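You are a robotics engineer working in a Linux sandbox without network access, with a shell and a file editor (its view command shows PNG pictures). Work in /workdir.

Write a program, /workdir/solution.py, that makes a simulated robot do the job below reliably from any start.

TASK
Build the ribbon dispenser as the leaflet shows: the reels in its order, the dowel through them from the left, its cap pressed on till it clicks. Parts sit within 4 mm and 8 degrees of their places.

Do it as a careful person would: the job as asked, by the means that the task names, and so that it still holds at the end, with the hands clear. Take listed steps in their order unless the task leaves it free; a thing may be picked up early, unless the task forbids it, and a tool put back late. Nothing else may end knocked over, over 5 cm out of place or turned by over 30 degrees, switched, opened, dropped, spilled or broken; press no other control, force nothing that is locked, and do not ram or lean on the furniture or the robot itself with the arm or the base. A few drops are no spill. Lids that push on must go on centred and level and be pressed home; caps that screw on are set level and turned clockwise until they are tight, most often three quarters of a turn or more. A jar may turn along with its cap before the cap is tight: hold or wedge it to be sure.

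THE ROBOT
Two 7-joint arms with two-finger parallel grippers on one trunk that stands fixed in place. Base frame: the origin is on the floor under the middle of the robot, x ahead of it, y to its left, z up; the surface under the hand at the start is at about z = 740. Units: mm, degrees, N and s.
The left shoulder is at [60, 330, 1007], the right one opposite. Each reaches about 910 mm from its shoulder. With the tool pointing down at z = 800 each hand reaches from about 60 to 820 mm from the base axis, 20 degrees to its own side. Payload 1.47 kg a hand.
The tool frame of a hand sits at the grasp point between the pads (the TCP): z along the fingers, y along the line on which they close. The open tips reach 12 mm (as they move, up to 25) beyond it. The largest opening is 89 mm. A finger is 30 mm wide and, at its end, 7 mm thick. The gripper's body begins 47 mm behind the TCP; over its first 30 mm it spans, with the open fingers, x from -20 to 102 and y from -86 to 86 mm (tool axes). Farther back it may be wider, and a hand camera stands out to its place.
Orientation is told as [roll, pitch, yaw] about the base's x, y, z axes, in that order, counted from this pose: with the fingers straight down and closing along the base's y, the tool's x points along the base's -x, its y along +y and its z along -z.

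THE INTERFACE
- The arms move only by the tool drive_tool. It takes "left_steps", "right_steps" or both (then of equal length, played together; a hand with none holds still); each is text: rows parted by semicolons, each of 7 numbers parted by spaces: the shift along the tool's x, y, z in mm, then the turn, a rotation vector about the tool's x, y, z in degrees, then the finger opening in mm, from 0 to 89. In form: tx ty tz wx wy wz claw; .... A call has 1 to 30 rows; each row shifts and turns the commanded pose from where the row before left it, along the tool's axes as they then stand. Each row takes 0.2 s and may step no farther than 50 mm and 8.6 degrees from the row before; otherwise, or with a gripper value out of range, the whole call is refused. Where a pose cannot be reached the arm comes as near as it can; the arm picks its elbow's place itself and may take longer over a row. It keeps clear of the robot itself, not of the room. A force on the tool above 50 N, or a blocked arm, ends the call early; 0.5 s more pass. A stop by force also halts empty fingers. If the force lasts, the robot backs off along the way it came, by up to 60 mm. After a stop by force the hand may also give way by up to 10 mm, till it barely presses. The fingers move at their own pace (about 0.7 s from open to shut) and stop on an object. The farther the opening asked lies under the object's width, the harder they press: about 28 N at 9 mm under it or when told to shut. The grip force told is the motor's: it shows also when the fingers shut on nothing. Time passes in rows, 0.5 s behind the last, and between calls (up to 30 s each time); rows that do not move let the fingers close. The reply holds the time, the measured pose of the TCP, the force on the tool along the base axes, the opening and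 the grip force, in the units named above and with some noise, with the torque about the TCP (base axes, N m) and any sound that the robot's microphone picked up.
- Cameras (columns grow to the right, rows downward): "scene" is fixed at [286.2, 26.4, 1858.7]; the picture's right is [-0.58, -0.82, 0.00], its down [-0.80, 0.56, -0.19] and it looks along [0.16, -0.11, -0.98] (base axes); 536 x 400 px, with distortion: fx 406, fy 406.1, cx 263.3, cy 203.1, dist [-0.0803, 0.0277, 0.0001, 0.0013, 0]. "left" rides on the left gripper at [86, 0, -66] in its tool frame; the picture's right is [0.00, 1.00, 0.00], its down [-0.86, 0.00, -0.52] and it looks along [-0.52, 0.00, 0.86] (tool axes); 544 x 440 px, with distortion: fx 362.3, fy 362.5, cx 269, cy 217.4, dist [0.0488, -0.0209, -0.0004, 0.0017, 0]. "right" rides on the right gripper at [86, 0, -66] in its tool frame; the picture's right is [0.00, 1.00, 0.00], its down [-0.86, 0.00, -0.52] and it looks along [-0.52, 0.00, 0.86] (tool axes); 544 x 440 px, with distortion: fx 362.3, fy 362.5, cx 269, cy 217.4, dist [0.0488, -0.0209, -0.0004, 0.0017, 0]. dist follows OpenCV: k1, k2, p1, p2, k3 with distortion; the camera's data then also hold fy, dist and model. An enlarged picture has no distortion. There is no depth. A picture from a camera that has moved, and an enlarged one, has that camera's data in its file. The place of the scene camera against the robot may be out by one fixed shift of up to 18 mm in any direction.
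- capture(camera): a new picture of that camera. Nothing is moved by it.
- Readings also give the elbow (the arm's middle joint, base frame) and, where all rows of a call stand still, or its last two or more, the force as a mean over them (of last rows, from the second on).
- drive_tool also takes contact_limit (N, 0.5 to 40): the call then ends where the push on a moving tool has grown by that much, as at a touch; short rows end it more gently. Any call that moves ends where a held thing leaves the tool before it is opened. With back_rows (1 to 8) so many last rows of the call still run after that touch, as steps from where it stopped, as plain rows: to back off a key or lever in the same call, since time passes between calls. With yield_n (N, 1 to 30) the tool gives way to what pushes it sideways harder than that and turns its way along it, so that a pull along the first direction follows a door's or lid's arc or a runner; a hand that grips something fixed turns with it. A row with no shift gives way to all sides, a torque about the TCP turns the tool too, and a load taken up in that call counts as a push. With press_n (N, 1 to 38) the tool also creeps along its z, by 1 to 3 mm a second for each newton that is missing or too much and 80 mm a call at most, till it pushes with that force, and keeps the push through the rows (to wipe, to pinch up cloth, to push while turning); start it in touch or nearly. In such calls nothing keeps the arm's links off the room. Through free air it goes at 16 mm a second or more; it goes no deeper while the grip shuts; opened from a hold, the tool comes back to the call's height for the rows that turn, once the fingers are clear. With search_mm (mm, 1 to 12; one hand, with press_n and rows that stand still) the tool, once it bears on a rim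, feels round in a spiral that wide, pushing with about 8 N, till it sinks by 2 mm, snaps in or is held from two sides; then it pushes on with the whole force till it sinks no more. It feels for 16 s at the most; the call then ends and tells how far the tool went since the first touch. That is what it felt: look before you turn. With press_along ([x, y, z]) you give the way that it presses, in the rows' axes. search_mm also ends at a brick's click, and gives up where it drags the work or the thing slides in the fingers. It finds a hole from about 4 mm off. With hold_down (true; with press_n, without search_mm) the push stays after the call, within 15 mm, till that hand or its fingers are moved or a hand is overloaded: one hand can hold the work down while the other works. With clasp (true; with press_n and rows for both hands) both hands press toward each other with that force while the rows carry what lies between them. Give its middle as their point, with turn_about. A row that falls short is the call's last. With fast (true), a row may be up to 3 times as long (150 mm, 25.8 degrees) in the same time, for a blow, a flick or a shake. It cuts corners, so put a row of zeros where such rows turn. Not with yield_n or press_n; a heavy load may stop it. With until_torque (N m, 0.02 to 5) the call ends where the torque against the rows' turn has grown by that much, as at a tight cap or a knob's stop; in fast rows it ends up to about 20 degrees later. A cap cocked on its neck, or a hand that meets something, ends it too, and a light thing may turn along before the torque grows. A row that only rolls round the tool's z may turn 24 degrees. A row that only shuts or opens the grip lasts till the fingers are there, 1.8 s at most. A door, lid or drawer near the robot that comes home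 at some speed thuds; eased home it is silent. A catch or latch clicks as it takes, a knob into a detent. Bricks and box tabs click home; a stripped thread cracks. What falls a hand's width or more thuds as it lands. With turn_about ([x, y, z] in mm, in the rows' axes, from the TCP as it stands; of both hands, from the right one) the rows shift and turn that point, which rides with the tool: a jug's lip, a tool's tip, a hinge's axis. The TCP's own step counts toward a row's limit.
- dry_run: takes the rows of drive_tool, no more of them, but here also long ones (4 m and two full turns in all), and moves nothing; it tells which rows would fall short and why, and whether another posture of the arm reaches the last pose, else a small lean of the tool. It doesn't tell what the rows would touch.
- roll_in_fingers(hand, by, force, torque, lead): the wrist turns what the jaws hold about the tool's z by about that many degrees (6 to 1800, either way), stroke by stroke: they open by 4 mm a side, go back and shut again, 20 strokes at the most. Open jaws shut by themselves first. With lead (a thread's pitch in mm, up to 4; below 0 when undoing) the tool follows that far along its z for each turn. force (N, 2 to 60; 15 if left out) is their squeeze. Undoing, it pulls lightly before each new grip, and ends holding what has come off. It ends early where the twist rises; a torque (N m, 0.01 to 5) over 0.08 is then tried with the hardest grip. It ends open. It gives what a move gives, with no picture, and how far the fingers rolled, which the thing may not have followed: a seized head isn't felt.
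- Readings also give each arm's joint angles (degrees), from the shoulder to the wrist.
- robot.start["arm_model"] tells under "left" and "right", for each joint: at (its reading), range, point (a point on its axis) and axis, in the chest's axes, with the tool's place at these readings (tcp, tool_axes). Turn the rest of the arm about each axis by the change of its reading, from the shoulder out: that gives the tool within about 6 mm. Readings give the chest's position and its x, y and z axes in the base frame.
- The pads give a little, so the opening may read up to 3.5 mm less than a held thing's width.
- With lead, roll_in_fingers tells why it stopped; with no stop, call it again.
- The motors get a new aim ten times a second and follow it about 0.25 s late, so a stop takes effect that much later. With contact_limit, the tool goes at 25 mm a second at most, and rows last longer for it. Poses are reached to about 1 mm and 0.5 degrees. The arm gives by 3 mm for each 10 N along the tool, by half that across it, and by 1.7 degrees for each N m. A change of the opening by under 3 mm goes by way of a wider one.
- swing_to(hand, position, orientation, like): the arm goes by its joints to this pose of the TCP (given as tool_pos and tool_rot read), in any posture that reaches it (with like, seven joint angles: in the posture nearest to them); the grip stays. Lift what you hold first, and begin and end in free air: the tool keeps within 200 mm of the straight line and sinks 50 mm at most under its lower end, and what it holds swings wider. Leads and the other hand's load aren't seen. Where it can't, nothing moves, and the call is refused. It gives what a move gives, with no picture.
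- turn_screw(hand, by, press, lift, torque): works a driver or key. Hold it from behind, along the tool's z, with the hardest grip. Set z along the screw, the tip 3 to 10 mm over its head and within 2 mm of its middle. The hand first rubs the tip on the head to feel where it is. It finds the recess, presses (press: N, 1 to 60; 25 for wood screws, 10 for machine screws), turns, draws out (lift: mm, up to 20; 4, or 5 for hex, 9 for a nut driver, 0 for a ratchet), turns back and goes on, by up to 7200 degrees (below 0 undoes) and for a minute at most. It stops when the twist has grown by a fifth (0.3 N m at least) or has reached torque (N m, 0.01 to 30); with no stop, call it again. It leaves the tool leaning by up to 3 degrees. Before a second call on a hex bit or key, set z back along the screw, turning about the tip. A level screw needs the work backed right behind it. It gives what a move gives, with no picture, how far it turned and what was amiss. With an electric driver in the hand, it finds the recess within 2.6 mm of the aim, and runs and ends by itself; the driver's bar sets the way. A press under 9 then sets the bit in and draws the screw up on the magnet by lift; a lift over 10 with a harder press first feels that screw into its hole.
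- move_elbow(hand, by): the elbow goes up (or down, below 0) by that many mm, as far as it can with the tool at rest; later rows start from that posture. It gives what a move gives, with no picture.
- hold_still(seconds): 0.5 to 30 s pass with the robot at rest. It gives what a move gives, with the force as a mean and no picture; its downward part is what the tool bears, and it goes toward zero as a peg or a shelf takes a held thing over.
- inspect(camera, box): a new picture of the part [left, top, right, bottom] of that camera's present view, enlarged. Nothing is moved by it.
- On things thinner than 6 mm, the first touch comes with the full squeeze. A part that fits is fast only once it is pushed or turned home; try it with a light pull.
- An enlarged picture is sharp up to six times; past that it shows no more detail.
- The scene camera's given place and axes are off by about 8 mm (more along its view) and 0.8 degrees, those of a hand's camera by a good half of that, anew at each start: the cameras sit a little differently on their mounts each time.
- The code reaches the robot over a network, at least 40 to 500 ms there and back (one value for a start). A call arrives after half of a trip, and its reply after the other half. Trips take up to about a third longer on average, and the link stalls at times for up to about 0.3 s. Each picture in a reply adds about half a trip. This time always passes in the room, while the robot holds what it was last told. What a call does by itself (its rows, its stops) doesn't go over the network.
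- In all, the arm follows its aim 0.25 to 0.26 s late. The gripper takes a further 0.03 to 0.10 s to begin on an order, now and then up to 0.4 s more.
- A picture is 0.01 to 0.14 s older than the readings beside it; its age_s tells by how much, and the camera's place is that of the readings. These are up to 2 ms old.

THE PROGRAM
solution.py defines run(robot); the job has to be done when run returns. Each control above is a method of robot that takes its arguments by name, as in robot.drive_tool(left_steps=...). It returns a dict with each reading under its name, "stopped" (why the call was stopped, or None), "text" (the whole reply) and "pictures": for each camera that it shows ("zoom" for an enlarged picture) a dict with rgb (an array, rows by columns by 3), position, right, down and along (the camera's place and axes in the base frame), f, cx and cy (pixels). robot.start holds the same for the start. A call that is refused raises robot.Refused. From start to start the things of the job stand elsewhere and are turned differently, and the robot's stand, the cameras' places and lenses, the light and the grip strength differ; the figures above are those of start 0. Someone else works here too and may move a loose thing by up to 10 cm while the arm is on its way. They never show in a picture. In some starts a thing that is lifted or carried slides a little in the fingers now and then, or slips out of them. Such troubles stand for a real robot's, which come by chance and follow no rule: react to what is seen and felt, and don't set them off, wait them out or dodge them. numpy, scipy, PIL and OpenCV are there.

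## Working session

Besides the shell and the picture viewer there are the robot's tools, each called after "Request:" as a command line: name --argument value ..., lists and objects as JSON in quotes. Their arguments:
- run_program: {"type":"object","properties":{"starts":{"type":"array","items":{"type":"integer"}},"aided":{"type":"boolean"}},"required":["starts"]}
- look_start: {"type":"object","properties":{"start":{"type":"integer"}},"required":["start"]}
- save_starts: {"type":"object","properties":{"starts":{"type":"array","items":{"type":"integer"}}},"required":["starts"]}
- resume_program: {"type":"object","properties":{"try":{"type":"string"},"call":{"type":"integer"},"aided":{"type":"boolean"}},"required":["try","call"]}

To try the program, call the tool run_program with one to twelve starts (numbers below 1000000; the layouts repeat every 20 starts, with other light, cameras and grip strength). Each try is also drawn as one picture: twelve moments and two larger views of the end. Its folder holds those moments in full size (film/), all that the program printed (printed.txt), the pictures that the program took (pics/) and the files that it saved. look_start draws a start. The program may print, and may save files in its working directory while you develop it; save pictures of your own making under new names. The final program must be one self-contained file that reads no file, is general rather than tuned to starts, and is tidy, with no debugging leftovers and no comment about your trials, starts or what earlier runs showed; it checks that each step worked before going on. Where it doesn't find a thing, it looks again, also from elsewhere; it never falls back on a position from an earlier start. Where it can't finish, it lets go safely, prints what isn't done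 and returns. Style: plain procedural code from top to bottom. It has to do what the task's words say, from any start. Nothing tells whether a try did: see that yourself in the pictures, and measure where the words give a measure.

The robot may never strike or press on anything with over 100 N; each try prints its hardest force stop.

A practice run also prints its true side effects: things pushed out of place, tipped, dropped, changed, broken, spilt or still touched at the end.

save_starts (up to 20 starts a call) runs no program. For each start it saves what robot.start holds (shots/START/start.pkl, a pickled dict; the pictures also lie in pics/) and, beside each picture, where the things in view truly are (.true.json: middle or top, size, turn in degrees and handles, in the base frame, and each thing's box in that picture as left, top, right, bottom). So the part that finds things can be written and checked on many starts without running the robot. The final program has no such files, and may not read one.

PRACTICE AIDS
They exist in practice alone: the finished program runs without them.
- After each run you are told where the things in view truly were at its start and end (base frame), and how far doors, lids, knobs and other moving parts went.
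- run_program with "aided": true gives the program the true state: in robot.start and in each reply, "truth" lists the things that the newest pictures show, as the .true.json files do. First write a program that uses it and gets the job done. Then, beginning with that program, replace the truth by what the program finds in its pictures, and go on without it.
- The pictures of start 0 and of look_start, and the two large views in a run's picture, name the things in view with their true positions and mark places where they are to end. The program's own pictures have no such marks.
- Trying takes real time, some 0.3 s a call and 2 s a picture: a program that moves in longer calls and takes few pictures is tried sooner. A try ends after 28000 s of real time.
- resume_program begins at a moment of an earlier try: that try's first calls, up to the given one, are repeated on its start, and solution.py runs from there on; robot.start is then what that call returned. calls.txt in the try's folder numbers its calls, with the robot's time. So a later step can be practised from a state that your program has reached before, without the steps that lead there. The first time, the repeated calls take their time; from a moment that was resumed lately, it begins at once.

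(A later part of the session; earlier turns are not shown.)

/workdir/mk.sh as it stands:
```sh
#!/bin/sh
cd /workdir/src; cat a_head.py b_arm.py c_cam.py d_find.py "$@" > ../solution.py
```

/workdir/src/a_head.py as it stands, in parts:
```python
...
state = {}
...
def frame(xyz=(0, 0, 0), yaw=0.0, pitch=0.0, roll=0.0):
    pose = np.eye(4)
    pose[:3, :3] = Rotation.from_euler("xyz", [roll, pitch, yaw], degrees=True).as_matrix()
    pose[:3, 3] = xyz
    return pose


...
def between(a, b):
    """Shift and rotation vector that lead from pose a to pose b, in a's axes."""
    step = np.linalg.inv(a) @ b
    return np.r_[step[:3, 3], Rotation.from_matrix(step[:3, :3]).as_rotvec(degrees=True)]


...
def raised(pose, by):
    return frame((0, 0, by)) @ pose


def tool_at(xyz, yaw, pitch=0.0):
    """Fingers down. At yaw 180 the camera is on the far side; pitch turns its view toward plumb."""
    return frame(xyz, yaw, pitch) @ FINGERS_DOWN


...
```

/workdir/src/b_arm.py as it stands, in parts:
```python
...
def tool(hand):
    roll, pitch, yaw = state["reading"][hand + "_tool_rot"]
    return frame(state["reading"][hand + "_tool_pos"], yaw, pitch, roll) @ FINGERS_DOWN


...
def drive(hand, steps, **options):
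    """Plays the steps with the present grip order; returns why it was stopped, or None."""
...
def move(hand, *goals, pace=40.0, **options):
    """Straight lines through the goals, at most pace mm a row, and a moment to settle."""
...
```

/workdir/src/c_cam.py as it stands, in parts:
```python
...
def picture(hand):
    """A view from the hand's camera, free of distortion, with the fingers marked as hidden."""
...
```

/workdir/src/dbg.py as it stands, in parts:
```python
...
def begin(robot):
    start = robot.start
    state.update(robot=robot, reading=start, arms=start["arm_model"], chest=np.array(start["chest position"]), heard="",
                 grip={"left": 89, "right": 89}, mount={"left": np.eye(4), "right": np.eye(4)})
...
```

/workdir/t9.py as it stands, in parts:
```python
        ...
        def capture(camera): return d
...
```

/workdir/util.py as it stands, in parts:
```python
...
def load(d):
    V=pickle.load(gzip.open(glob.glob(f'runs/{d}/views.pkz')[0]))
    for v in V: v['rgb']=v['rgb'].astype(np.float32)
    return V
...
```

```bash
cd /workdir; tail -75 runs/008_start8/log.txt | cut -c1-220; tail -60 runs/008_start8/calls.txt | cut -c1-140
```

```text
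    r 468.2 [533.8, -117.7, 803.3] [0.2, 0.0, 90.7] F [-0.1, -0.5, -2.0] g 24.1 27.8 q [-24, 35, 53, 114, -37, 49, 139]  
   L [0.1, -0.3, -1.4] [532.4, 102.2, 798.9]
    r 469.4 [534.0, -116.3, 803.6] [0.2, 0.1, 90.7] F [1.0, -2.6, -1.3] g 24.1 27.4 q [-24, 35, 53, 114, -37, 49, 139]  
   L [-0.2, 2.3, -1.1] [532.6, 103.0, 798.9]
    r 470.6 [534.4, -115.3, 803.7] [0.2, 0.2, 90.7] F [0.6, -3.4, -2.2] g 24.1 27.8 q [-24, 35, 52, 114, -37, 50, 139]  
   L [0.6, 4.3, -1.1] [532.7, 104.0, 798.6]
    r 471.7 [534.7, -114.3, 803.1] [0.2, 0.3, 90.6] F [0.6, -4.9, -2.5] g 24.1 27.7 q [-23, 35, 52, 114, -37, 50, 139]  
   L [-0.7, 4.6, -0.5] [532.8, 105.0, 798.5]
    r 472.9 [534.7, -113.1, 803.1] [0.2, 0.3, 90.6] F [1.5, -6.0, -1.7] g 24.1 28.1 q [-23, 36, 52, 114, -37, 50, 139]  
   L [-0.4, 5.9, -1.2] [532.7, 105.7, 798.3]
    r 474.1 [534.6, -112.2, 803.3] [0.2, 0.4, 90.6] F [0.6, -7.4, -1.9] g 24.1 27.8 q [-23, 36, 52, 113, -37, 50, 139]  
   L [-0.6, 6.5, -1.6] [533.1, 106.6, 797.9]
    picture 45 right
    r 475.4 [534.7, -112.9, 803.3] [0.3, 0.4, 90.6] F [0.5, -5.5, -1.3] g 24.1 27.5 q [-23, 36, 52, 114, -37, 50, 139]  
    r 476.5 [534.3, -113.8, 803.6] [0.2, 0.3, 90.6] F [0.5, -3.7, -0.6] g 24.1 27.7 q [-23, 35, 52, 114, -37, 50, 139]  
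    r 477.7 [534.2, -114.7, 803.3] [0.2, 0.2, 90.7] F [0.1, -2.6, -1.3] g 24.1 27.9 q [-23, 35, 52, 114, -37, 49, 139]  
    r 478.9 [533.8, -116.1, 803.5] [0.2, 0.1, 90.7] F [1.0, -3.1, -0.4] g 24.1 27.8 q [-24, 35, 52, 114, -37, 49, 138]  
    r 480.1 [533.6, -115.5, 803.9] [0.2, 0.1, 90.7] F [-0.7, -0.2, -0.4] g 39.8 0.0 q [-24, 35, 52, 114, -37, 49, 139]  
    r 481.9 [534.2, -115.7, 849.3] [0.2, 0.1, 90.7] F [0.4, -0.1, 0.6] g 39.8 0.0 q [-27, 31, 58, 113, -32, 54, 136]  
    l 483.1 [533.1, 102.3, 799.1] [0.2, 0.2, -89.0] F [-0.9, 0.0, -0.6] g 44.1 0.0 q [52, 26, -27, 115, 17, 42, 105]  
    l 485.1 [533.2, 103.2, 843.9] [0.2, 0.2, -89.0] F [0.2, -0.5, 0.2] g 44.1 0.1 q [53, 22, -29, 114, 14, 48, 107]  
find bar 0.63 ([436.5, -30.8, 761.0], [0.0, 0.0, 89.8])
    l 490.9 [380.6, 430.0, 999.2] [0.1, -0.1, 179.8] F [-0.6, -0.1, -0.7] g 88.8 0.1 q [42, -43, -46, 136, -30, 79, 11]  
    r 495.1 [382.6, -31.4, 890.9] [-0.1, 19.8, 180.0] F [0.8, -0.3, -0.8] g 88.9 0.1 q [-60, 20, 110, 140, -51, 45, 85]  
    picture 46 right
find bar 0.97 ([435.6, -30.5, 761.0], [0.0, 0.0, 90.4])
    r 499.9 [435.3, -29.8, 826.7] [0.1, 0.0, -89.7] F [-0.5, 0.1, 0.3] g 27.5 0.1 q [-32, 50, 80, 121, -57, 63, -13]  
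    r 500.9 [435.7, -30.7, 827.6] [0.1, 0.0, -89.7] F [-0.2, 0.1, 0.7] g 27.5 0.1 q [-32, 50, 80, 121, -57, 63, -13]  
    r 503.8 [434.8, -30.8, 782.5] [0.1, 0.0, -89.7] F [0.0, 0.2, -0.1] g 27.5 0.1 q [-28, 53, 74, 121, -62, 59, -11]  
    r 504.8 [435.9, -30.4, 782.9] [-0.4, -0.2, -89.7] F [-0.7, 0.4, -0.3] g 27.5 0.0 q [-28, 53, 73, 121, -62, 60, -11]  
    r 505.7 [435.8, -30.4, 783.0] [0.1, 0.0, -89.7] F [0.1, 0.2, 0.4] g 27.5 0.1 q [-28, 53, 73, 121, -62, 59, -11]  
    r 506.7 [436.0, -30.5, 782.0] [0.1, 0.0, -89.7] F [0.4, -0.2, -0.7] g 27.5 0.0 q [-28, 53, 73, 121, -62, 59, -11]  
    r 508.1 [436.0, -30.5, 781.9] [0.1, 0.0, -89.2] F [0.5, -0.3, -1.3] g 10.0 27.8 q [-28, 53, 73, 121, -62, 59, -11]  
    r 510.2 [436.3, -31.1, 851.9] [0.1, 0.0, -89.2] F [0.2, 0.7, 0.7] g 10.0 27.5 q [-34, 49, 83, 120, -55, 66, -15]  
    r 514.4 [472.1, -7.1, 918.4] [-0.4, 19.7, -179.1] F [0.3, 0.0, -0.1] g 10.0 27.8 q [-33, 20, 79, 123, -47, 47, 74]  
    picture 47 right
find stand 0.84 ([526.3, -8.0, 748.0], [0.0, 0.0, -89.2])
held 0.862666 ([0.1, -0.5, 20.9], [-179.9, -0.0, 0.4]) ([0.2, 0.3, 21.0], [-179.9, 0.8, -0.2])
    r 518.8 [495.1, -9.0, 829.6] [0.6, -0.3, -89.2] F [-0.6, 0.3, -0.1] g 10.0 27.5 q [-22, 54, 74, 106, -58, 68, -18]  
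    r 519.8 [493.7, -8.3, 831.7] [-0.1, -0.1, -88.7] F [0.7, -0.4, -0.7] g 10.0 27.3 q [-22, 54, 74, 106, -57, 68, -19]  
    r 520.7 [494.3, -9.2, 830.6] [-0.1, -0.1, -88.7] F [0.5, -0.4, -0.7] g 10.0 27.3 q [-23, 54, 74, 106, -57, 68, -19]  
    r 521.7 [494.7, -8.0, 830.5] [0.4, 0.1, -88.7] F [0.3, 0.1, 0.1] g 10.0 27.9 q [-23, 54, 74, 107, -58, 68, -19]  
    picture 48 right
    r 523.9 [494.1, -8.0, 824.9] [0.4, 0.1, -88.8] F [-1.6, -0.3, 0.7] g 10.0 27.9 q [-22, 54, 74, 107, -58, 67, -19] stopped in row 8 (right hand): the force on the tool changed by as much as was asked; the commanded po
bar [  0.6  -0.2 -10.   -0.3   0.1   0.1]
    r 524.9 [494.1, -8.0, 824.9] [0.1, 0.5, -88.8] F [-0.1, -0.2, 1.1] g 14.1 0.0 q [-23, 54, 74, 107, -58, 67, -19]  
    r 526.9 [493.9, -8.1, 870.4] [0.1, 0.5, -88.8] F [0.0, -0.5, 0.6] g 14.1 0.0 q [-24, 51, 78, 105, -53, 70, -21]  
    r 530.9 [473.6, -9.2, 918.1] [0.3, 20.0, -179.0] F [-0.2, 0.2, -0.1] g 89.0 0.1 q [-32, 19, 78, 123, -47, 47, 73]  
    picture 49 right
find stand 0.63 ([524.7, -8.2, 748.0], [0.0, 0.0, -88.5])
    r 535.4 [530.2, -10.3, 1045.2] [0.0, 19.9, -179.9] F [0.3, 0.3, -0.1] g 89.0 0.0 q [-31, 20, 80, 101, -38, 65, 60]  
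    picture 50 right
find stand 0.68 ([525.9, -8.6, 748.0], [0.0, 0.0, -89.1])
    r 540.7 [544.3, 181.3, 1047.4] [0.2, 19.9, -133.6] F [0.0, 0.5, 0.3] g 89.0 0.0 q [11, 48, 68, 64, -51, 74, 22]  
    picture 51 right
find stand 0.39 ([638.9, 251.2, 748.0], [0.0, 0.0, 90.4])
    r 546.9 [533.5, -242.4, 1044.3] [-0.4, 19.9, -179.8] F [-0.1, 0.1, 1.0] g 89.0 0.0 q [-89, 39, 118, 122, -48, 66, 45]  
    picture 52 right
find stand 0.33 ([311.4, -294.3, 748.0], [0.0, 0.0, -89.5])
    r 552.3 [399.8, -13.0, 985.3] [0.1, 20.1, -179.9] F [0.0, 0.9, 1.1] g 89.0 0.1 q [-73, 18, 126, 128, -38, 56, 74]  
    picture 53 right
find stand 0.55 ([526.6, -7.9, 748.0], [0.0, 0.0, 91.0])
    r 557.5 [396.3, 217.7, 988.0] [0.1, 20.1, -179.9] F [-0.1, -0.6, 0.1] g 89.0 0.1 q [-82, -34, 133, 82, 8, 62, 56]  
    picture 54 right
find stand 0.22 ([274.5, 305.1, 748.0], [0.0, 0.0, 179.1])
    r 562.7 [398.3, -209.8, 985.9] [0.1, 20.1, -179.3] F [-0.3, -0.5, 0.8] g 89.0 0.2 q [-98, 56, 135, 148, -55, 71, 63] stopped in row 14 (right hand): the arm was blocked (forearm on something outside); the commanded p
    picture 55 right
find stand 0.42 ([309.3, -279.1, 748.0], [0.0, 0.0, 90.4])
    r 568.2 [599.1, -11.9, 986.5] [-0.4, 20.1, 179.9] F [-0.5, -0.2, 0.1] g 89.0 0.1 q [-18, 34, 67, 94, -50, 63, 62]  ['the right forearm leant on something, up to 13 N', 'hardest press of base, trunk or arm so far: 32 
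    picture 56 right
find stand 0.79 ([524.7, -8.8, 748.0], [0.0, 0.0, -89.1])
    r 573.4 [471.5, -9.1, 918.6] [-0.1, 19.7, -179.6] F [-0.7, -0.4, -0.2] g 89.0 0.0 q [-34, 22, 81, 123, -49, 49, 75]  ['hardest press of base, trunk or arm so far: 32 N', 'stops so far: 1']
    picture 57 right
find stand 0.89 ([525.6, -8.1, 748.0], [0.0, 0.0, -89.0])
    r 575.9 [420.0, -252.4, 966.2] [0.1, 9.0, -179.1] F [0.0, -0.1, 0.0] g 89.0 0.0 q [-97, 54, 124, 141, -50, 74, 52] stopped in row 9 (right hand): the arm was blocked (forearm on something outside); the commanded pose
273 462.0 s drive_tool
274 462.1 s capture
275 464.7 s drive_tool
276 465.9 s drive_tool
277 467.1 s drive_tool
278 468.2 s drive_tool
279 469.4 s drive_tool
280 470.6 s drive_tool
281 471.7 s drive_tool
282 472.9 s drive_tool
283 474.1 s drive_tool
284 474.1 s capture
285 475.4 s drive_tool
286 476.5 s drive_tool
287 477.7 s drive_tool
288 478.9 s drive_tool
289 480.1 s drive_tool
290 481.9 s drive_tool
291 483.1 s drive_tool
292 485.1 s drive_tool
293 490.9 s drive_tool
294 495.1 s drive_tool
295 495.2 s capture
296 499.9 s drive_tool
297 500.9 s drive_tool
298 503.8 s drive_tool
299 504.8 s drive_tool
300 505.7 s drive_tool
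301 506.7 s drive_tool
302 508.1 s drive_tool
303 510.2 s drive_tool
304 514.4 s drive_tool
305 514.5 s capture
306 518.8 s drive_tool
307 519.8 s drive_tool
308 520.7 s drive_tool
309 521.7 s drive_tool
310 521.8 s capture
311 523.9 s drive_tool
312 524.9 s drive_tool
313 526.9 s drive_tool
314 530.9 s drive_tool
315 531.0 s capture
316 535.4 s drive_tool
317 535.4 s capture
318 540.7 s drive_tool
319 540.8 s capture
320 546.9 s drive_tool
321 547.0 s capture
322 552.3 s drive_tool
323 552.4 s capture
324 557.5 s drive_tool
325 557.5 s capture
326 562.7 s drive_tool
327 562.8 s capture
328 568.2 s drive_tool
329 568.3 s capture
330 573.4 s drive_tool
331 573.4 s capture
332 575.9 s drive_tool
```

```bash
cd /workdir; cat util.py; cat t10.py; ls runs; ls runs/008_start8; cat shots/8/pics/000_scene.true.json | head -c 3000
```

```text
import gzip,pickle,numpy as np,cv2,glob
from PIL import Image
def load(d):
    V=pickle.load(gzip.open(glob.glob(f'runs/{d}/views.pkz')[0]))
    for v in V: v['rgb']=v['rgb'].astype(np.float32)
    return V
def sheet(ims,cols,sc=1.0,name='pics/a.png'):
    ims=[cv2.resize(np.clip(i,0,255).astype(np.uint8),None,fx=sc,fy=sc,interpolation=cv2.INTER_AREA) for i in ims]
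    h=max(i.shape[0] for i in ims);w=max(i.shape[1] for i in ims)
    M=np.zeros((h*((len(ims)+cols-1)//cols),w*cols,3),np.uint8)
    for k,i in enumerate(ims): M[k//cols*h:k//cols*h+i.shape[0],k%cols*w:k%cols*w+i.shape[1]]=i if i.ndim==3 else i[...,None]
    Image.fromarray(M).save(name)
import sys,time,importlib
from util import *
import solution as s
def draw(v,name,pose,im,col=(0,255,0)):
    p,n,_=s.outline(v,name,pose)
    for q in s.project(v,p): cv2.circle(im,tuple((q*16).round().astype(int)),8,col,-1,shift=4)
if __name__=='__main__':
  ims=[]
  for d in ('007_start3','007_start6'):
    V=load(d);k=d.split('start')[1]
    import json
    T={x['name']:x for x in json.load(open(f'shots/{k}/pics/000_scene.true.json'))['things']}
    s.state['board']=s.frame(np.array(T['guide bar']['centre'])+[105,20,-13])
    for i,names in ((6,['stand']),(13,['stand']),(7,['red','pink','green','yellow']),(8,['yellow']),(9,['dowel']),(14,['orange','blue','purple']),(15,['cap']),(16,['bar'])):
        v=V[i];im=v['rgb'].astype(np.uint8)
        for n in names:
            t=time.time();R=[s.fit(n,c,[v],reach=12 if n=='stand' else 18) for c in s.poses_near(n,v)]
            R.sort(key=lambda r:-r[1]);p=R[0][0]
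            tr=[x for m,x in T.items() if (n+' ' in m+' ') and not (n=='dowel' and 'cap' in m)][0]
            print(d,i,n,(p[:3,3]-tr['centre']).round(1),round(s.heading(p),1),tr['yaw'],[round(float(r[1]),2) for r in R[:6]],round(time.time()-t,1))
            draw(v,n,p,im)
        ims.append(im)
  sheet([ims[i] for i in (1,2,5,8,13,14)],3,1)
002_start1
003_start1
004_start4
005_start1
006_start8
007_start3
007_start6
008_start8
calls.txt
film
film.png
log.txt
pics
printed.txt
solution.py
views.pkz
{"time_s": 0.0, "things": [{"name": "ribbon stand", "centre": [540.0, -34.0, 774.0], "size": [182.0, 86.0, 52.0], "yaw": 91.0, "tilt": 0, "foot_top_z": [748.0, 800.0], "box": [249, 219, 341, 293]}, {"name": "red satin reel", "centre": [651.0, 261.0, 781.0], "size": [55.0, 55.0, 18.0], "yaw": -176.0, "tilt": 90, "foot_top_z": [754.0, 809.0], "box": [191, 150, 209, 175]}, {"name": "orange satin reel", "centre": [651.0, -261.0, 781.0], "size": [55.0, 55.0, 18.0], "yaw": -176.0, "tilt": 90, "foot_top_z": [754.0, 809.0], "box": [399, 240, 418, 266]}, {"name": "yellow satin reel", "centre": [651.0, 171.0, 781.0], "size": [55.0, 55.0, 18.0], "yaw": -176.0, "tilt": 90, "foot_top_z": [754.0, 809.0], "box": [225, 165, 242, 189]}, {"name": "green satin reel", "centre": [651.0, 306.0, 781.0], "size": [55.0, 55.0, 18.0], "yaw": -176.0, "tilt": 90, "foot_top_z": [754.0, 809.0], "box": [176, 143, 193, 166]}, {"name": "blue satin reel", "centre": [651.0, -306.0, 781.0], "size": [55.0, 55.0, 18.0], "yaw": -176.0, "tilt": 90, "foot_top_z": [754.0, 809.0], "box": [418, 248, 438, 275]}, {"name": "purple satin reel", "centre": [651.0, -216.0, 781.0], "size": [55.0, 55.0, 18.0], "yaw": -176.0, "tilt": 90, "foot_top_z": [754.0, 809.0], "box": [381, 232, 399, 258]}, {"name": "pink satin reel", "centre":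 [651.0, 216.0, 781.0], "size": [55.0, 55.0, 18.0], "yaw": -176.0, "tilt": 90, "foot_top_z": [754.0, 809.0], "box": [208, 158, 225, 182]}, {"name": "long dowel", "centre": [496.0, 212.0, 765.0], "size": [24.0, 24.0, 218.0], "yaw": -86.0, "tilt": 90, "foot_top_z": [753.0, 777.0], "box": [144, 206, 231, 250]}, {"name": "guide bar", "centre": [436.0, -31.0, 761.0], "size": [172.0, 10.0, 10.0], "yaw": -90.0, "tilt": 0, "foot_top_z": [756.0, 766.0], "box": [237, 280, 310, 318]}, {"name": "dowel cap", "centre": [496.0, -252.0, 764.0], "size": [24.0, 24.0, 22.0], "yaw": -90.0, "tilt": 88, "foot_top_z": [751.0, 776.0], "box": [374, 310, 384, 317]}, {"name": "grey project board", "centre": [541.0, -11.0, 757.0], "size": [780.0, 350.0, 34.0], "yaw": -90.0, "tilt": 0, "foot_top_z": [740.0, 774.0], "box": [99, 131, 470, 407]}, {"name": "leaflet", "centre": [881.0, 76.0, 873.0], "size": [420.0, 193.0, 265.0], "yaw": -97.0, "tilt": 0, "foot_top_z": [740.0, 1005.0], "box": [219, 0, 425, 193]}]}
```

```bash
cd /workdir; python3 -c "
import pickle,numpy as np
s=pickle.load(open('shots/8/start.pkl','rb'))
print(s.keys())
for h in ('left','right'):
    a=s['arm_model'][h]
    for k,v in a.items(): print(h,k,np.round(v,2).tolist())
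print(s['text'][:3000])
"; grep -E "^    [lr] " runs/008_start8/log.txt | awk 'NR%8==0' | cut -c1-150
```

```text
dict_keys(['stopped', 'text', 't', 'left_tool_pos', 'left_tool_rot', 'left_wrist_force', 'left_moment', 'left_finger_gap', 'left_finger_force', 'left_joint angles', 'left_elbow', 'right_tool_pos', 'right_tool_rot', 'right_wrist_force', 'right_moment', 'right_finger_gap', 'right_finger_force', 'right_joint angles', 'right_elbow', 'chest position', 'chest axes', 'pictures', 'arm_model'])
left at [102.22, -31.83, -73.23, 116.64, -31.39, 75.82, -139.72]
left range [[-175.0, 175.0], [-116.0, 118.0], [-175.0, 175.0], [-3.0, 181.0], [-175.0, 175.0], [-95.0, 178.0], [-175.0, 175.0]]
left point [[60.0, 330.0, 0.0], [60.0, 330.0, 0.0], [92.7, 481.0, 248.9], [139.1, 457.8, 256.9], [431.0, 263.6, 237.2], [431.0, 263.6, 237.2], [489.0, 214.5, 140.2]]
left axis [[0.0, 0.0, -1.0], [0.98, -0.21, 0.0], [-0.11, -0.52, -0.85], [0.45, 0.73, -0.5], [-0.74, 0.63, 0.24], [0.65, 0.76, 0.0], [0.0, 0.0, 1.0]]
    r 33.9 [500.0, -98.4, 892.7] [0.3, 10.0, -109.8] F [-0.5, -0.4, 0.2] g 88.9 0.0 q [22, 6, 3, 125, 10, 42, -51]  
    l 67.8 [486.7, -35.4, 917.6] [-0.3, 20.2, -178.8] F [0.3, 0.3, 0.9] g 88.7 0.1 q [26, 12, 20, 115, -29, 42, 66]  
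    l 83.5 [541.2, -120.8, 801.0] [0.1, -0.2, 0.9] F [0.7, -0.7, 0.4] g 33.4 0.1 q [18, 56, 40, 73, -37, 64, -118]  
    l 103.5 [529.6, -13.0, 1044.9] [-0.1, 20.1, -179.7] F [0.2, 0.7, -0.5] g 34.3 0.0 q [23, 8, 19, 100, -19, 59, 50]  
    l 119.1 [640.4, 260.6, 820.6] [-0.3, 14.7, 179.6] F [0.6, -0.1, 0.0] g 36.2 0.1 q [7, 24, 0, 115, -5, 26, 11]  
    l 131.5 [530.5, 62.0, 837.8] [0.2, 0.0, -179.2] F [-0.2, -0.1, -0.1] g 18.0 27.6 q [20, 23, 10, 110, -5, 48, 34]  
    r 148.7 [616.4, -220.6, 878.4] [0.1, 20.1, 116.2] F [-0.1, -0.8, -0.6] g 88.9 0.0 q [14, 22, 4, 105, -27, 53, 98]  
    r 162.1 [639.9, -260.4, 820.8] [0.3, 15.2, -179.5] F [0.7, -0.3, 0.2] g 35.7 0.1 q [-7, 25, 14, 116, -17, 26, 19]  
    r 174.6 [529.2, 40.6, 849.8] [0.3, 0.1, -179.0] F [-0.1, 0.6, -0.5] g 18.2 27.9 q [15, 35, 29, 93, -19, 57, 49]  
    l 193.5 [629.0, 170.9, 865.5] [-0.2, 14.9, 179.9] F [0.3, -0.2, 0.0] g 35.5 0.1 q [21, 21, -5, 112, -5, 33, 21]  
    l 205.0 [640.4, 170.8, 865.9] [-0.1, 15.1, 179.9] F [-0.3, 0.3, -0.3] g 17.9 28.0 q [21, 22, -5, 110, -4, 34, 20]  
    l 217.5 [531.9, 16.4, 835.3] [0.0, 0.0, -178.9] F [-0.3, -0.7, 0.0] g 23.6 0.1 q [34, 27, 0, 104, 0, 50, 35]  
    l 234.5 [640.6, 305.1, 821.4] [0.0, 15.1, 179.7] F [0.5, 1.0, 0.7] g 35.8 0.1 q [18, 24, -15, 117, 12, 25, -6]  
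    l 247.5 [531.0, -6.7, 850.4] [-0.4, -0.1, -179.6] F [1.3, 0.8, 0.3] g 17.7 28.4 q [39, 28, -4, 99, 2, 53, 35]  
    l 261.4 [529.0, -11.8, 1045.9] [-0.1, 20.1, 179.9] F [-0.7, -0.2, 0.2] g 88.9 0.1 q [46, 8, -6, 100, -14, 58, 46]  
    r 279.9 [628.2, -305.8, 865.0] [-0.5, 15.2, 179.7] F [0.6, -0.4, -0.4] g 36.3 0.1 q [1, 17, 1, 118, -1, 30, 4]  
    r 294.9 [531.8, -29.2, 885.8] [-0.1, 0.1, -178.8] F [0.2, 0.5, -1.1] g 18.2 28.0 q [19, 22, 15, 103, -7, 56, 36]  
    r 306.4 [473.2, -6.0, 917.8] [0.0, 19.8, -179.1] F [-0.1, -0.1, -0.1] g 88.7 0.1 q [27, 5, 15, 125, -24, 38, 58]  
    r 320.4 [640.0, -215.5, 820.9] [0.0, 15.0, -179.6] F [0.3, -0.4, 0.0] g 35.6 0.0 q [8, 25, 3, 114, -9, 26, 19]  
    r 332.6 [531.5, -52.0, 850.2] [0.3, -0.3, -178.9] F [0.3, -1.3, -1.1] g 17.9 27.6 q [20, 23, 12, 107, -6, 51, 34]  
    l 351.8 [630.0, 216.0, 864.3] [0.1, 15.1, 179.8] F [-0.3, 0.3, -0.3] g 35.8 0.0 q [36, 21, -25, 115, 10, 31, 5]  
    l 361.8 [640.6, 216.2, 821.5] [0.0, 14.9, 179.7] F [-0.4, 0.5, -0.1] g 18.0 27.6 q [32, 27, -21, 114, 14, 27, 3]  
    l 375.2 [531.3, -74.6, 835.8] [0.5, -0.2, -179.5] F [0.2, -1.0, -0.7] g 18.0 28.2 q [50, 38, -13, 87, 10, 56, 35]  
    l 392.3 [496.1, 317.3, 825.4] [0.1, 0.2, -90.3] F [-0.1, -0.8, 0.6] g 43.6 0.0 q [42, 9, -40, 135, 9, 39, 85]  
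    r 408.0 [419.2, 84.8, 878.6] [-0.1, 44.9, 179.9] F [-0.1, 0.0, 0.2] g 88.4 0.1 q [5, 24, 60, 124, -85, 57, 120]  
    l 426.6 [530.4, 241.5, 799.2] [0.2, 0.2, -89.2] F [0.4, -0.3, -0.4] g 23.3 27.9 q [43, 20, -33, 126, 17, 38, 90]  
    r 446.7 [495.7, -257.6, 830.1] [0.2, -0.2, 90.4] F [0.1, -0.1, 0.1] g 39.7 0.2 q [-56, 18, 66, 132, -24, 43, 116]  
    r 459.1 [535.3, -143.7, 804.1] [0.2, 0.1, 90.8] F [0.4, -0.4, -0.4] g 24.1 28.4 q [-28, 33, 53, 117, -36, 48, 135]  
    r 469.4 [534.0, -116.3, 803.6] [0.2, 0.1, 90.7] F [1.0, -2.6, -1.3] g 24.1 27.4 q [-24, 35, 53, 114, -37, 49, 139]  
    r 478.9 [533.8, -116.1, 803.5] [0.2, 0.1, 90.7] F [1.0, -3.1, -0.4] g 24.1 27.8 q [-24, 35, 52, 114, -37, 49, 138]  
    r 500.9 [435.7, -30.7, 827.6] [0.1, 0.0, -89.7] F [-0.2, 0.1, 0.7] g 27.5 0.1 q [-32, 50, 80, 121, -57, 63, -13]  
    r 518.8 [495.1, -9.0, 829.6] [0.6, -0.3, -89.2] F [-0.6, 0.3, -0.1] g 10.0 27.5 q [-22, 54, 74, 106, -58, 68, -18]  
    r 535.4 [530.2, -10.3, 1045.2] [0.0, 19.9, -179.9] F [0.3, 0.3, -0.1] g 89.0 0.0 q [-31, 20, 80, 101, -38, 65, 60]  
    r 575.9 [420.0, -252.4, 966.2] [0.1, 9.0, -179.1] F [0.0, -0.1, 0.0] g 89.0 0.0 q [-97, 54, 124, 141, -50, 74, 52] stopped in row 9 (right hand): Traceback (most recent call last):
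  File "<string>", line 7, in <module>
    for k,v in a.items(): print(h,k,np.round(v,2).tolist())
                                    ~~~~~~~~^^^^^
    return _wrapfunc(a, 'round', decimals=decimals, out=out)
    return _wrapit(obj, method, *args, **kwds)
    result = getattr(arr, method)(*args, **kwds)
numpy._core._exceptions._UFuncOutputCastingError: Cannot cast ufunc 'multiply' output from dtype('float64') to dtype('bool') with casting rule 'same_kind'
```

```bash
cd /workdir; cp solution.py sol_008.py; cat > solution.py <<'EOF'
def run(robot):
    def show(r):
        extra = [l for l in r['text'].split('\n') if not l.startswith(('left', 'right', 'chest', 't:', 'stopped'))]
        print(r['t'], r['left_tool_pos'], r['left_wrist_force'], r['left_finger_gap'], '|', r['right_tool_pos'], r['right_tool_rot'], r['right_wrist_force'], r['right_finger_gap'], r['stopped'], extra)
    show(robot.start)
    z = "0 0 0 0 0 0 0"
    for k in range(16):
        left = "-2 0 0 0 0 0 0" if k > 1 else z
        r = robot.drive_tool(left_steps="; ".join([left, z, z]), right_steps="; ".join(["-2 0 0 0 0 0 0", z, z]))
        show(r)
        if 'click' in r['text']:
            print(r['text'], [k for k in r])
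            break
        if abs(r['right_wrist_force'][1]) > 36: break
    robot.capture(camera='right'); robot.capture(camera='left')
    for j in range(k + 6):
        r = robot.drive_tool(left_steps="; ".join(["2 0 0 0 0 0 0" if j < k - 1 else z, z, z]), right_steps="; ".join(["2 0 0 0 0 0 0", z, z]))
        show(r)
        if r['right_wrist_force'][1] > 4: break
EOF
```

```text
(no output)
```

Request:
resume_program --try "008_start8" --call 275

```text
start 8: the program ran to its end; ended at 498 s after 31 calls; force stops 0; side effects: ribbon dowel is still touched; ribbon cap is still touched; picture: runs/009_start8/film.png
truly, at the start (base frame, mm): ribbon stand middle [540.0, -34.0, 774.0], turned 91.0 degrees; red satin reel middle [651.0, 261.0, 781.0], turned -176.0 degrees; orange satin reel middle [651.0, -261.0, 781.0], turned -176.0 degrees; yellow satin reel middle [651.0, 171.0, 781.0], turned -176.0 degrees; green satin reel middle [651.0, 306.0, 781.0], turned -176.0 degrees; blue satin reel middle [651.0, -306.0, 781.0], turned -176.0 degrees; purple satin reel middle [651.0, -216.0, 781.0], turned -176.0 degrees; pink satin reel middle [651.0, 216.0, 781.0], turned -176.0 degrees; long dowel middle [496.0, 212.0, 765.0], turned -86.0 degrees; guide bar middle [436.0, -31.0, 761.0], turned -90.0 degrees; dowel cap middle [496.0, -252.0, 764.0], turned -90.0 degrees; grey project board middle [541.0, -11.0, 757.0], turned -90.0 degrees; leaflet middle [881.0, 76.0, 873.0], turned -97.0 degrees
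truly, at the end (base frame, mm): ribbon stand middle [525.0, -9.0, 775.0], turned -89.0 degrees; red satin reel middle [533.0, 61.0, 782.0], turned -179.0 degrees; orange satin reel middle [532.0, 39.0, 782.0], turned -179.0 degrees; yellow satin reel middle [531.0, 14.0, 782.0], turned -178.0 degrees; green satin reel middle [533.0, -9.0, 783.0], turned -178.0 degrees; blue satin reel middle [534.0, -32.0, 782.0], turned -178.0 degrees; purple satin reel middle [534.0, -56.0, 783.0], turned -176.0 degrees; pink satin reel middle [533.0, -79.0, 783.0], turned -179.0 degrees; long dowel middle [532.0, -5.0, 783.0], turned -149.0 degrees; guide bar middle [436.0, -31.0, 761.0], turned -90.0 degrees; dowel cap middle [534.0, -111.0, 784.0], turned -9.0 degrees; grey project board middle [541.0, -11.0, 757.0], turned -90.0 degrees; leaflet middle [881.0, 76.0, 873.0], turned -97.0 degrees
.5, -17.7, 1.6] 23.9 None []
475.1 [532.7, 100.3, 798.1] [-2.4, 19.8, 4.4] 23.6 | [535.7, -116.2, 802.1] [0.3, 1.1, 90.2] [-0.2, -17.9, 0.1] 23.9 None []
476.3 [533.0, 100.2, 798.0] [-3.8, 21.7, 5.2] 23.6 | [535.9, -116.2, 802.0] [0.4, 1.2, 90.2] [-1.6, -21.2, 1.8] 23.9 None []
477.4 [533.1, 99.8, 797.9] [-2.9, 23.5, 4.9] 23.6 | [536.2, -115.9, 801.9] [0.4, 1.5, 90.1] [-2.8, -23.0, 2.8] 23.9 None []
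478.8 [533.5, 98.6, 797.8] [-3.0, 23.8, 4.1] 23.6 | [536.3, -114.4, 801.9] [0.4, 1.4, 90.2] [-1.5, -24.3, 2.3] 23.9 None []
479.9 [533.7, 97.3, 797.4] [-1.7, 24.5, 3.6] 23.6 | [536.4, -114.3, 801.9] [0.4, 1.5, 90.2] [-1.6, -27.0, 2.1] 23.9 None []
481.1 [534.1, 97.5, 797.4] [-3.1, 28.2, 4.4] 23.6 | [537.4, -114.0, 801.9] [0.4, 1.5, 90.2] [-3.2, -29.6, 4.0] 23.9 None []
482.2 [534.4, 97.2, 797.4] [-4.8, 31.6, 7.1] 23.6 | [537.6, -113.9, 801.9] [0.5, 1.6, 90.1] [-2.2, -33.2, 6.1] 23.9 None []
483.6 [534.7, 97.3, 797.4] [-1.2, 27.2, 3.1] 23.6 | [537.8, -113.8, 801.9] [0.4, 1.6, 90.1] [-1.0, -29.8, 2.3] 23.9 None []
484.8 [534.7, 97.3, 797.4] [-1.9, 24.3, 3.3] 23.6 | [537.8, -113.8, 801.9] [0.4, 1.5, 90.1] [-0.1, -27.2, 0.4] 23.9 None []
486.0 [534.7, 97.3, 797.4] [0.2, 22.0, 4.1] 23.6 | [537.4, -113.8, 801.9] [0.3, 1.4, 90.1] [1.7, -22.9, 0.0] 23.9 None []
487.1 [534.0, 97.7, 797.5] [0.4, 19.6, 1.2] 23.6 | [536.6, -113.6, 801.7] [0.3, 1.3, 90.1] [0.7, -20.5, -0.5] 23.9 None []
488.3 [533.3, 97.8, 797.4] [0.7, 18.0, 0.3] 23.6 | [535.7, -113.7, 802.0] [0.3, 1.2, 90.1] [0.7, -17.8, -0.4] 23.9 None []
489.5 [533.3, 97.8, 797.3] [-0.1, 14.4, 1.1] 23.6 | [535.6, -113.8, 801.9] [0.2, 1.1, 90.2] [1.6, -15.5, -0.9] 23.9 None []
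490.6 [532.6, 97.9, 797.4] [-0.2, 12.5, -0.4] 23.6 | [535.6, -113.7, 802.1] [0.2, 0.9, 90.3] [-0.2, -13.1, -1.2] 23.9 None []
491.8 [532.4, 98.1, 797.8] [-0.4, 8.7, -0.9] 23.6 | [535.4, -113.5, 802.6] [0.1, 0.7, 90.4] [-0.6, -9.1, -1.1] 23.9 None []
493.0 [532.1, 98.2, 797.6] [0.1, 6.4, 0.6] 23.2 | [534.7, -113.9, 803.3] [0.1, 0.5, 90.5] [0.0, -6.7, -0.4] 23.9 None []
494.1 [532.1, 98.0, 798.1] [0.4, 5.1, 0.0] 23.2 | [534.5, -114.2, 803.7] [0.1, 0.3, 90.5] [-0.1, -4.4, 0.0] 23.9 None []
495.3 [531.6, 97.7, 798.4] [0.6, 2.6, -0.5] 23.2 | [533.5, -114.4, 804.3] [0.1, 0.1, 90.5] [0.5, -1.7, -1.7] 23.9 None []
496.5 [530.8, 97.5, 799.0] [1.5, -3.1, -1.8] 23.2 | [533.9, -114.3, 804.2] [0.0, 0.1, 90.8] [-0.5, 2.2, -0.7] 23.9 None []
497.7 [531.2, 97.5, 799.0] [-0.6, -5.3, -0.5] 23.5 | [533.7, -114.5, 804.4] [0.0, -0.1, 90.9] [0.0, 5.5, -1.7] 23.9 None []
```

```bash
cd /workdir; head -20 runs/009_start8/printed.txt | cut -c1-200; ls runs/009_start8/pics
```

```text
463.4 [532.1, 103.3, 799.4] [-0.1, 0.9, 1.0] 23.4 | [533.8, -123.7, 804.0] [0.1, -0.1, 90.8] [-0.2, -1.2, -0.5] 23.9 None []
464.6 [531.5, 101.9, 799.7] [0.1, -1.1, 0.6] 23.4 | [533.6, -121.2, 803.9] [0.1, -0.2, 90.9] [-0.2, 1.1, -0.7] 23.9 None []
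465.7 [531.7, 102.8, 799.8] [0.6, 1.5, -0.7] 23.4 | [534.1, -119.5, 803.9] [0.1, -0.1, 90.8] [-0.8, -0.3, -1.0] 23.9 None []
466.9 [531.7, 101.3, 799.4] [0.2, 2.9, 0.1] 23.4 | [533.8, -118.4, 804.2] [0.2, 0.0, 90.8] [-1.2, -2.2, -1.4] 23.9 None []
468.1 [532.0, 101.1, 799.3] [-1.1, 4.5, 0.3] 23.4 | [534.6, -118.3, 803.5] [0.2, 0.1, 90.7] [-1.1, -3.3, -0.1] 23.9 None []
469.2 [532.2, 101.3, 798.6] [-0.6, 6.9, 0.5] 23.4 | [534.6, -118.0, 803.5] [0.2, 0.3, 90.5] [-0.7, -6.5, -1.2] 23.9 None []
470.5 [532.3, 101.1, 798.3] [-2.2, 9.5, 2.3] 23.4 | [534.6, -117.2, 803.6] [0.2, 0.3, 90.4] [-0.2, -8.2, 0.6] 23.9 None ['heard: snap']
471.6 [532.2, 101.0, 798.2] [-1.3, 11.9, 1.6] 23.4 | [534.9, -117.1, 803.4] [0.2, 0.4, 90.4] [0.5, -11.1, 0.4] 23.9 None []
472.8 [532.3, 100.9, 798.2] [-1.9, 14.5, 2.9] 23.4 | [535.5, -117.0, 803.1] [0.3, 0.7, 90.4] [-2.3, -15.1, 0.7] 23.9 None []
473.9 [532.4, 100.8, 798.1] [-2.2, 17.2, 4.1] 23.6 | [535.5, -116.9, 802.9] [0.3, 0.9, 90.3] [-1.5, -17.7, 1.6] 23.9 None []
475.1 [532.7, 100.3, 798.1] [-2.4, 19.8, 4.4] 23.6 | [535.7, -116.2, 802.1] [0.3, 1.1, 90.2] [-0.2, -17.9, 0.1] 23.9 None []
476.3 [533.0, 100.2, 798.0] [-3.8, 21.7, 5.2] 23.6 | [535.9, -116.2, 802.0] [0.4, 1.2, 90.2] [-1.6, -21.2, 1.8] 23.9 None []
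477.4 [533.1, 99.8, 797.9] [-2.9, 23.5, 4.9] 23.6 | [536.2, -115.9, 801.9] [0.4, 1.5, 90.1] [-2.8, -23.0, 2.8] 23.9 None []
478.8 [533.5, 98.6, 797.8] [-3.0, 23.8, 4.1] 23.6 | [536.3, -114.4, 801.9] [0.4, 1.4, 90.2] [-1.5, -24.3, 2.3] 23.9 None []
479.9 [533.7, 97.3, 797.4] [-1.7, 24.5, 3.6] 23.6 | [536.4, -114.3, 801.9] [0.4, 1.5, 90.2] [-1.6, -27.0, 2.1] 23.9 None []
481.1 [534.1, 97.5, 797.4] [-3.1, 28.2, 4.4] 23.6 | [537.4, -114.0, 801.9] [0.4, 1.5, 90.2] [-3.2, -29.6, 4.0] 23.9 None []
482.2 [534.4, 97.2, 797.4] [-4.8, 31.6, 7.1] 23.6 | [537.6, -113.9, 801.9] [0.5, 1.6, 90.1] [-2.2, -33.2, 6.1] 23.9 None []
483.6 [534.7, 97.3, 797.4] [-1.2, 27.2, 3.1] 23.6 | [537.8, -113.8, 801.9] [0.4, 1.6, 90.1] [-1.0, -29.8, 2.3] 23.9 None []
484.8 [534.7, 97.3, 797.4] [-1.9, 24.3, 3.3] 23.6 | [537.8, -113.8, 801.9] [0.4, 1.5, 90.1] [-0.1, -27.2, 0.4] 23.9 None []
486.0 [534.7, 97.3, 797.4] [0.2, 22.0, 4.1] 23.6 | [537.4, -113.8, 801.9] [0.3, 1.4, 90.1] [1.7, -22.9, 0.0] 23.9 None []
333_right.json
333_right.png
334_left.json
334_left.png
```

```bash
cd /workdir; cat > src/x_bar.py <<'EOF'

def run(robot):
    begin(robot) if 'arm_model' in robot.start else state.update(robot=robot, reading=robot.start, heard='')
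    state['grip'] = {'left': 89, 'right': 0}
    h = 'right'
    goal = tool_at((494.3, -8.0, 814.9), -88.8)
    def say(tag):
        r = state['reading']
        extra = [l for l in r['text'].split('\n') if not l.startswith(('left', 'right', 'chest', 't:', 'stopped'))]
        print(tag, r['t'], between(goal, tool(h)).round(1).tolist(), r['right_wrist_force'], r['right_moment'], (r['stopped'] or '')[:150], extra)
    for dx, dy, dw in ((0, 0, 0), (1.5, 0, 0), (0, 1.5, 0), (-1.5, -1.5, 0), (0, 0, 0.8), (1, 1, -0.8)):
        g = goal @ frame((dx, dy, 0), dw)
        move(h, raised(g, 16)); move(h, raised(g, 16))
        move(h, g, pace=1.5, contact_limit=3); say(f'touch {dx} {dy} {dw}')
        drive(h, [np.zeros(6)] * 5, press_n=8, search_mm=3); say('  search')
        move(h, raised(tool(h), 20), pace=5)
    picture(h) if 0 else None
EOF
./mk.sh dbg.py x_bar.py
```

```text
(no output)
```

Request:
resume_program --try "008_start8" --call 310

```text
start 8: the program ran to its end; ended at 598 s after 30 calls; force stops 0; side effects: ribbon bar is still touched; picture: runs/010_start8/film.png
truly, at the start (base frame, mm): ribbon stand middle [540.0, -34.0, 774.0], turned 91.0 degrees; red satin reel middle [651.0, 261.0, 781.0], turned -176.0 degrees; orange satin reel middle [651.0, -261.0, 781.0], turned -176.0 degrees; yellow satin reel middle [651.0, 171.0, 781.0], turned -176.0 degrees; green satin reel middle [651.0, 306.0, 781.0], turned -176.0 degrees; blue satin reel middle [651.0, -306.0, 781.0], turned -176.0 degrees; purple satin reel middle [651.0, -216.0, 781.0], turned -176.0 degrees; pink satin reel middle [651.0, 216.0, 781.0], turned -176.0 degrees; long dowel middle [496.0, 212.0, 765.0], turned -86.0 degrees; guide bar middle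 [436.0, -31.0, 761.0], turned -90.0 degrees; dowel cap middle [496.0, -252.0, 764.0], turned -90.0 degrees; grey project board middle [541.0, -11.0, 757.0], turned -90.0 degrees; leaflet middle [881.0, 76.0, 873.0], turned -97.0 degrees
truly, at the end (base frame, mm): ribbon stand middle [529.0, -3.0, 774.0], turned -91.0 degrees; red satin reel middle [537.0, 66.0, 782.0], turned 179.0 degrees; orange satin reel middle [536.0, 45.0, 782.0], turned 179.0 degrees; yellow satin reel middle [537.0, 20.0, 782.0], turned 179.0 degrees; green satin reel middle [538.0, -3.0, 781.0], turned 1.0 degrees; blue satin reel middle [537.0, -27.0, 781.0], turned -180.0 degrees; purple satin reel middle [536.0, -51.0, 782.0], turned -179.0 degrees; pink satin reel middle [535.0, -74.0, 782.0], turned 179.0 degrees; long dowel middle [536.0, 0.0, 781.0], turned -1.0 degrees; guide bar middle [491.0, -7.0, 802.0], turned -88.0 degrees; grey project board middle [541.0, -11.0, 757.0], turned -90.0 degrees; leaflet middle [881.0, 76.0, 873.0], turned -97.0 degrees
 1.7, -9.3]']
touch 1.5 0 0 536.4 [1.8, -0.1, -10.5, 0.3, 0.1, -0.2] [-0.9, -0.5, 0.4] [0.03, 0.07, 0.02] stopped in row 5 (right hand): the force on the tool changed by as much as was asked; the commanded pose now lies on the row's line, as far along as t []
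  search 540.5 [0.6, 0.1, -3.9, -0.1, -1.9, -0.6] [-0.8, -0.1, 0.1] [0.0, -0.02, 0.0] stopped in row 5 (right hand): it sank and bears again, or is held from two sides; the commanded pose is now the measured one ['the right tool went since the first touch: [-0.2, -1.4, -5.6]']
touch 0 1.5 0 546.0 [-0.2, 1.9, -12.1, -0.3, 0.5, -0.1] [0.0, 0.2, 0.1] [0.01, 0.01, 0.0] stopped in row 5 (right hand): the force on the tool changed by as much as was asked; the commanded pose now lies on the row's line, as far along as t []
  search 553.5 [-4.2, 2.4, -4.3, -0.6, -1.5, -0.3] [-0.6, -0.4, 0.3] [0.0, 0.01, -0.01] stopped in row 5 (right hand): it sank and bears again, or is held from two sides; the commanded pose is now the measured one ['the right tool went since the first touch: [-0.1, -4.8, -6.4]']
touch -1.5 -1.5 0 560.0 [-1.6, -1.7, -5.8, -0.1, -0.1, -0.1] [0.6, 0.0, 1.7] [-0.09, -0.02, -0.04] stopped in row 10 (right hand): the force on the tool changed by as much as was asked; the commanded pose now lies on the row's line, as far along as  []
  search 571.0 [-8.3, -3.4, 6.0, -0.4, -0.4, -2.8] [-0.5, -0.1, 0.1] [-0.03, -0.03, 0.02] stopped in row 5 (right hand): it sank and bears again, or is held from two sides; the commanded pose is now the measured one ['the right tool went since the first touch: [-1.8, -6.8, -8.6]']
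touch 0 0 0.8 577.8 [1.0, -0.3, -1.0, 0.3, -0.2, 0.9] [-1.0, 0.2, 0.3] [-0.01, 0.01, 0.01] stopped in row 12 (right hand): the force on the tool changed by as much as was asked; the commanded pose now lies on the row's line, as far along as  []
  search 585.2 [-0.3, -3.6, 15.7, -0.5, -3.3, 1.1] [0.4, -0.4, 1.0] [0.02, -0.02, -0.02] stopped in row 5 (right hand): it sank and bears again, or is held from two sides; the commanded pose is now the measured one ['the right tool went since the first touch: [-3.6, -1.2, -16.5]']
touch 1 1 -0.8 592.5 [1.0, 0.6, -0.3, 0.0, 0.0, -0.7] [-0.4, -0.2, 0.3] [0.01, -0.02, 0.03]  []
  search 596.4 [0.7, -2.9, 16.3, -0.2, -1.4, -0.7] [0.3, -0.3, 1.0] [0.01, -0.01, 0.0] stopped in row 5 (right hand): it sank and bears again, or is held from two sides; the commanded pose is now the measured one ['the right tool went since the first touch: [-2.7, -0.9, -11.3]']
```

```bash
cd /workdir; head -3 runs/010_start8/printed.txt | cut -c1-330; cat runs/010_start8/log.txt | cut -c1-110 | head -32
```

```text
touch 0 0 0 524.2 [-0.3, 0.6, -10.1, 0.1, -0.2, -0.3] [0.1, -0.3, 0.8] [-0.05, 0.0, -0.06] stopped in row 6 (right hand): the force on the tool changed by as much as was asked; the commanded pose now lies on the row's line, as far along as t []
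  search 530.8 [1.7, -2.6, 0.8, -1.2, 0.3, 0.7] [0.1, -0.3, 1.3] [0.01, -0.06, 0.0] stopped in row 5 (right hand): it sank and bears again, or is held from two sides; the commanded pose is now the measured one ['the right tool went since the first touch: [-2.8, 1.7, -9.3]']
touch 1.5 0 0 536.4 [1.8, -0.1, -10.5, 0.3, 0.1, -0.2] [-0.9, -0.5, 0.4] [0.03, 0.07, 0.02] stopped in row 5 (right hand): the force on the tool changed by as much as was asked; the commanded pose now lies on the row's line, as far along as t []
    r 521.4 [494.7, -7.8, 831.3] [0.3, 0.1, -89.0] F [-0.9, -0.2, -0.2] g 10.1 27.9 q [-23, 55, 75, 106, -58, 
    r 522.4 [494.0, -8.4, 831.1] [-0.2, -0.2, -88.5] F [0.3, 0.0, 0.0] g 10.1 28.0 q [-23, 55, 75, 106, -58, 6
    r 524.2 [494.9, -8.3, 825.0] [-0.1, -0.2, -88.5] F [0.1, -0.3, 0.8] g 10.1 28.0 q [-22, 55, 74, 106, -58, 
    r 530.8 [491.7, -6.4, 814.1] [1.2, 0.3, -89.5] F [0.1, -0.3, 1.3] g 10.1 28.0 q [-22, 54, 72, 108, -60, 65
    r 532.8 [491.9, -6.7, 834.1] [1.1, 0.3, -89.5] F [-0.6, 0.1, -0.8] g 10.1 27.7 q [-23, 53, 74, 108, -57, 6
    r 533.8 [494.4, -5.8, 830.8] [0.2, -0.1, -89.0] F [-0.4, -0.3, 0.5] g 10.1 28.1 q [-22, 54, 74, 106, -57, 
    r 534.7 [494.2, -6.8, 830.9] [-0.2, 0.1, -88.6] F [0.5, -0.1, -0.6] g 10.1 27.6 q [-22, 54, 74, 106, -57, 
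    r 536.4 [494.2, -6.2, 825.4] [-0.3, 0.1, -88.6] F [-0.9, -0.5, 0.4] g 10.1 27.5 q [-22, 54, 73, 106, -57, 
    r 540.5 [494.4, -7.4, 818.8] [0.1, -1.9, -88.2] F [-0.8, -0.1, 0.1] g 10.1 28.1 q [-20, 54, 72, 106, -57, 
    r 542.5 [495.0, -7.3, 838.4] [0.1, -1.9, -88.2] F [-0.1, -0.8, -0.5] g 10.1 28.4 q [-21, 52, 73, 105, -55,
    r 543.4 [494.8, -8.4, 831.1] [-0.2, -0.1, -88.8] F [0.3, 0.8, 0.5] g 10.1 27.7 q [-22, 53, 73, 106, -56, 6
    r 544.4 [496.4, -7.3, 831.2] [0.3, 0.1, -88.8] F [0.0, 0.8, 0.3] g 10.1 27.9 q [-22, 53, 73, 106, -56, 67,
    r 546.0 [496.2, -8.2, 827.0] [0.3, 0.5, -88.7] F [0.0, 0.2, 0.1] g 10.1 27.7 q [-22, 53, 73, 107, -56, 66,
    r 553.5 [496.8, -12.1, 819.2] [0.6, -1.5, -88.5] F [-0.6, -0.4, 0.3] g 10.1 28.3 q [-20, 52, 70, 106, -56,
    r 555.5 [497.0, -11.5, 839.7] [0.6, -1.5, -88.5] F [0.5, -0.2, 0.7] g 10.1 27.3 q [-21, 50, 72, 106, -54, 
    r 556.5 [493.3, -9.5, 830.6] [0.1, -0.1, -89.0] F [-0.3, 0.2, 0.6] g 10.1 27.8 q [-22, 51, 72, 107, -54, 6
    r 557.4 [492.4, -9.9, 830.6] [0.0, -0.1, -88.5] F [-0.1, -0.3, 0.4] g 10.1 27.8 q [-22, 51, 72, 107, -55, 
    r 560.0 [492.6, -9.6, 820.7] [0.1, -0.1, -88.7] F [0.6, 0.0, 1.7] g 10.1 27.6 q [-21, 52, 71, 107, -55, 65
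    r 571.0 [491.1, -16.4, 808.9] [0.4, -0.4, -86.0] F [-0.5, -0.1, 0.1] g 10.1 27.8 q [-22, 51, 69, 109, -56,
    r 572.9 [491.4, -16.2, 829.8] [0.4, -0.4, -86.0] F [0.2, 0.6, 0.2] g 10.1 28.5 q [-23, 49, 71, 109, -54, 6
    r 573.9 [493.8, -9.1, 830.6] [0.2, 0.0, -89.3] F [-0.7, -1.0, -0.9] g 10.1 28.2 q [-21, 50, 70, 107, -53, 
    r 574.9 [494.6, -7.6, 831.0] [0.1, 0.0, -89.7] F [0.0, -1.5, 0.5] g 10.1 28.3 q [-21, 50, 70, 107, -53, 64
    r 577.8 [494.0, -7.0, 815.9] [-0.3, -0.2, -89.7] F [-1.0, 0.2, 0.3] g 10.1 27.9 q [-20, 51, 69, 107, -54, 
    r 585.2 [490.7, -8.4, 799.2] [0.5, -3.3, -89.9] F [0.4, -0.4, 1.0] g 10.1 28.0 q [-16, 50, 65, 106, -55, 6
    r 587.1 [490.4, -8.3, 818.4] [0.5, -3.4, -89.9] F [-0.2, 0.4, 0.9] g 10.1 27.9 q [-17, 48, 67, 106, -53, 6
    r 588.1 [495.6, -6.8, 831.7] [0.0, 0.1, -88.1] F [-1.3, 0.5, 0.3] g 10.1 27.6 q [-20, 49, 69, 106, -52, 64
    r 589.1 [495.4, -6.7, 830.4] [0.0, 0.0, -88.1] F [-0.1, 0.0, -0.2] g 10.1 27.7 q [-20, 49, 69, 106, -52, 6
    r 592.5 [494.9, -7.0, 815.2] [0.0, 0.0, -88.1] F [-0.4, -0.2, 0.3] g 10.1 27.6 q [-19, 50, 68, 107, -53, 6
    r 596.4 [491.4, -7.4, 798.6] [0.2, -1.4, -88.1] F [0.3, -0.3, 1.0] g 10.1 27.6 q [-17, 50, 65, 107, -54, 6
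    r 598.3 [491.5, -7.3, 818.0] [0.2, -1.4, -88.1] F [-0.5, 0.8, -0.9] g 10.1 27.8 q [-18, 48, 67, 107, -52, 
```

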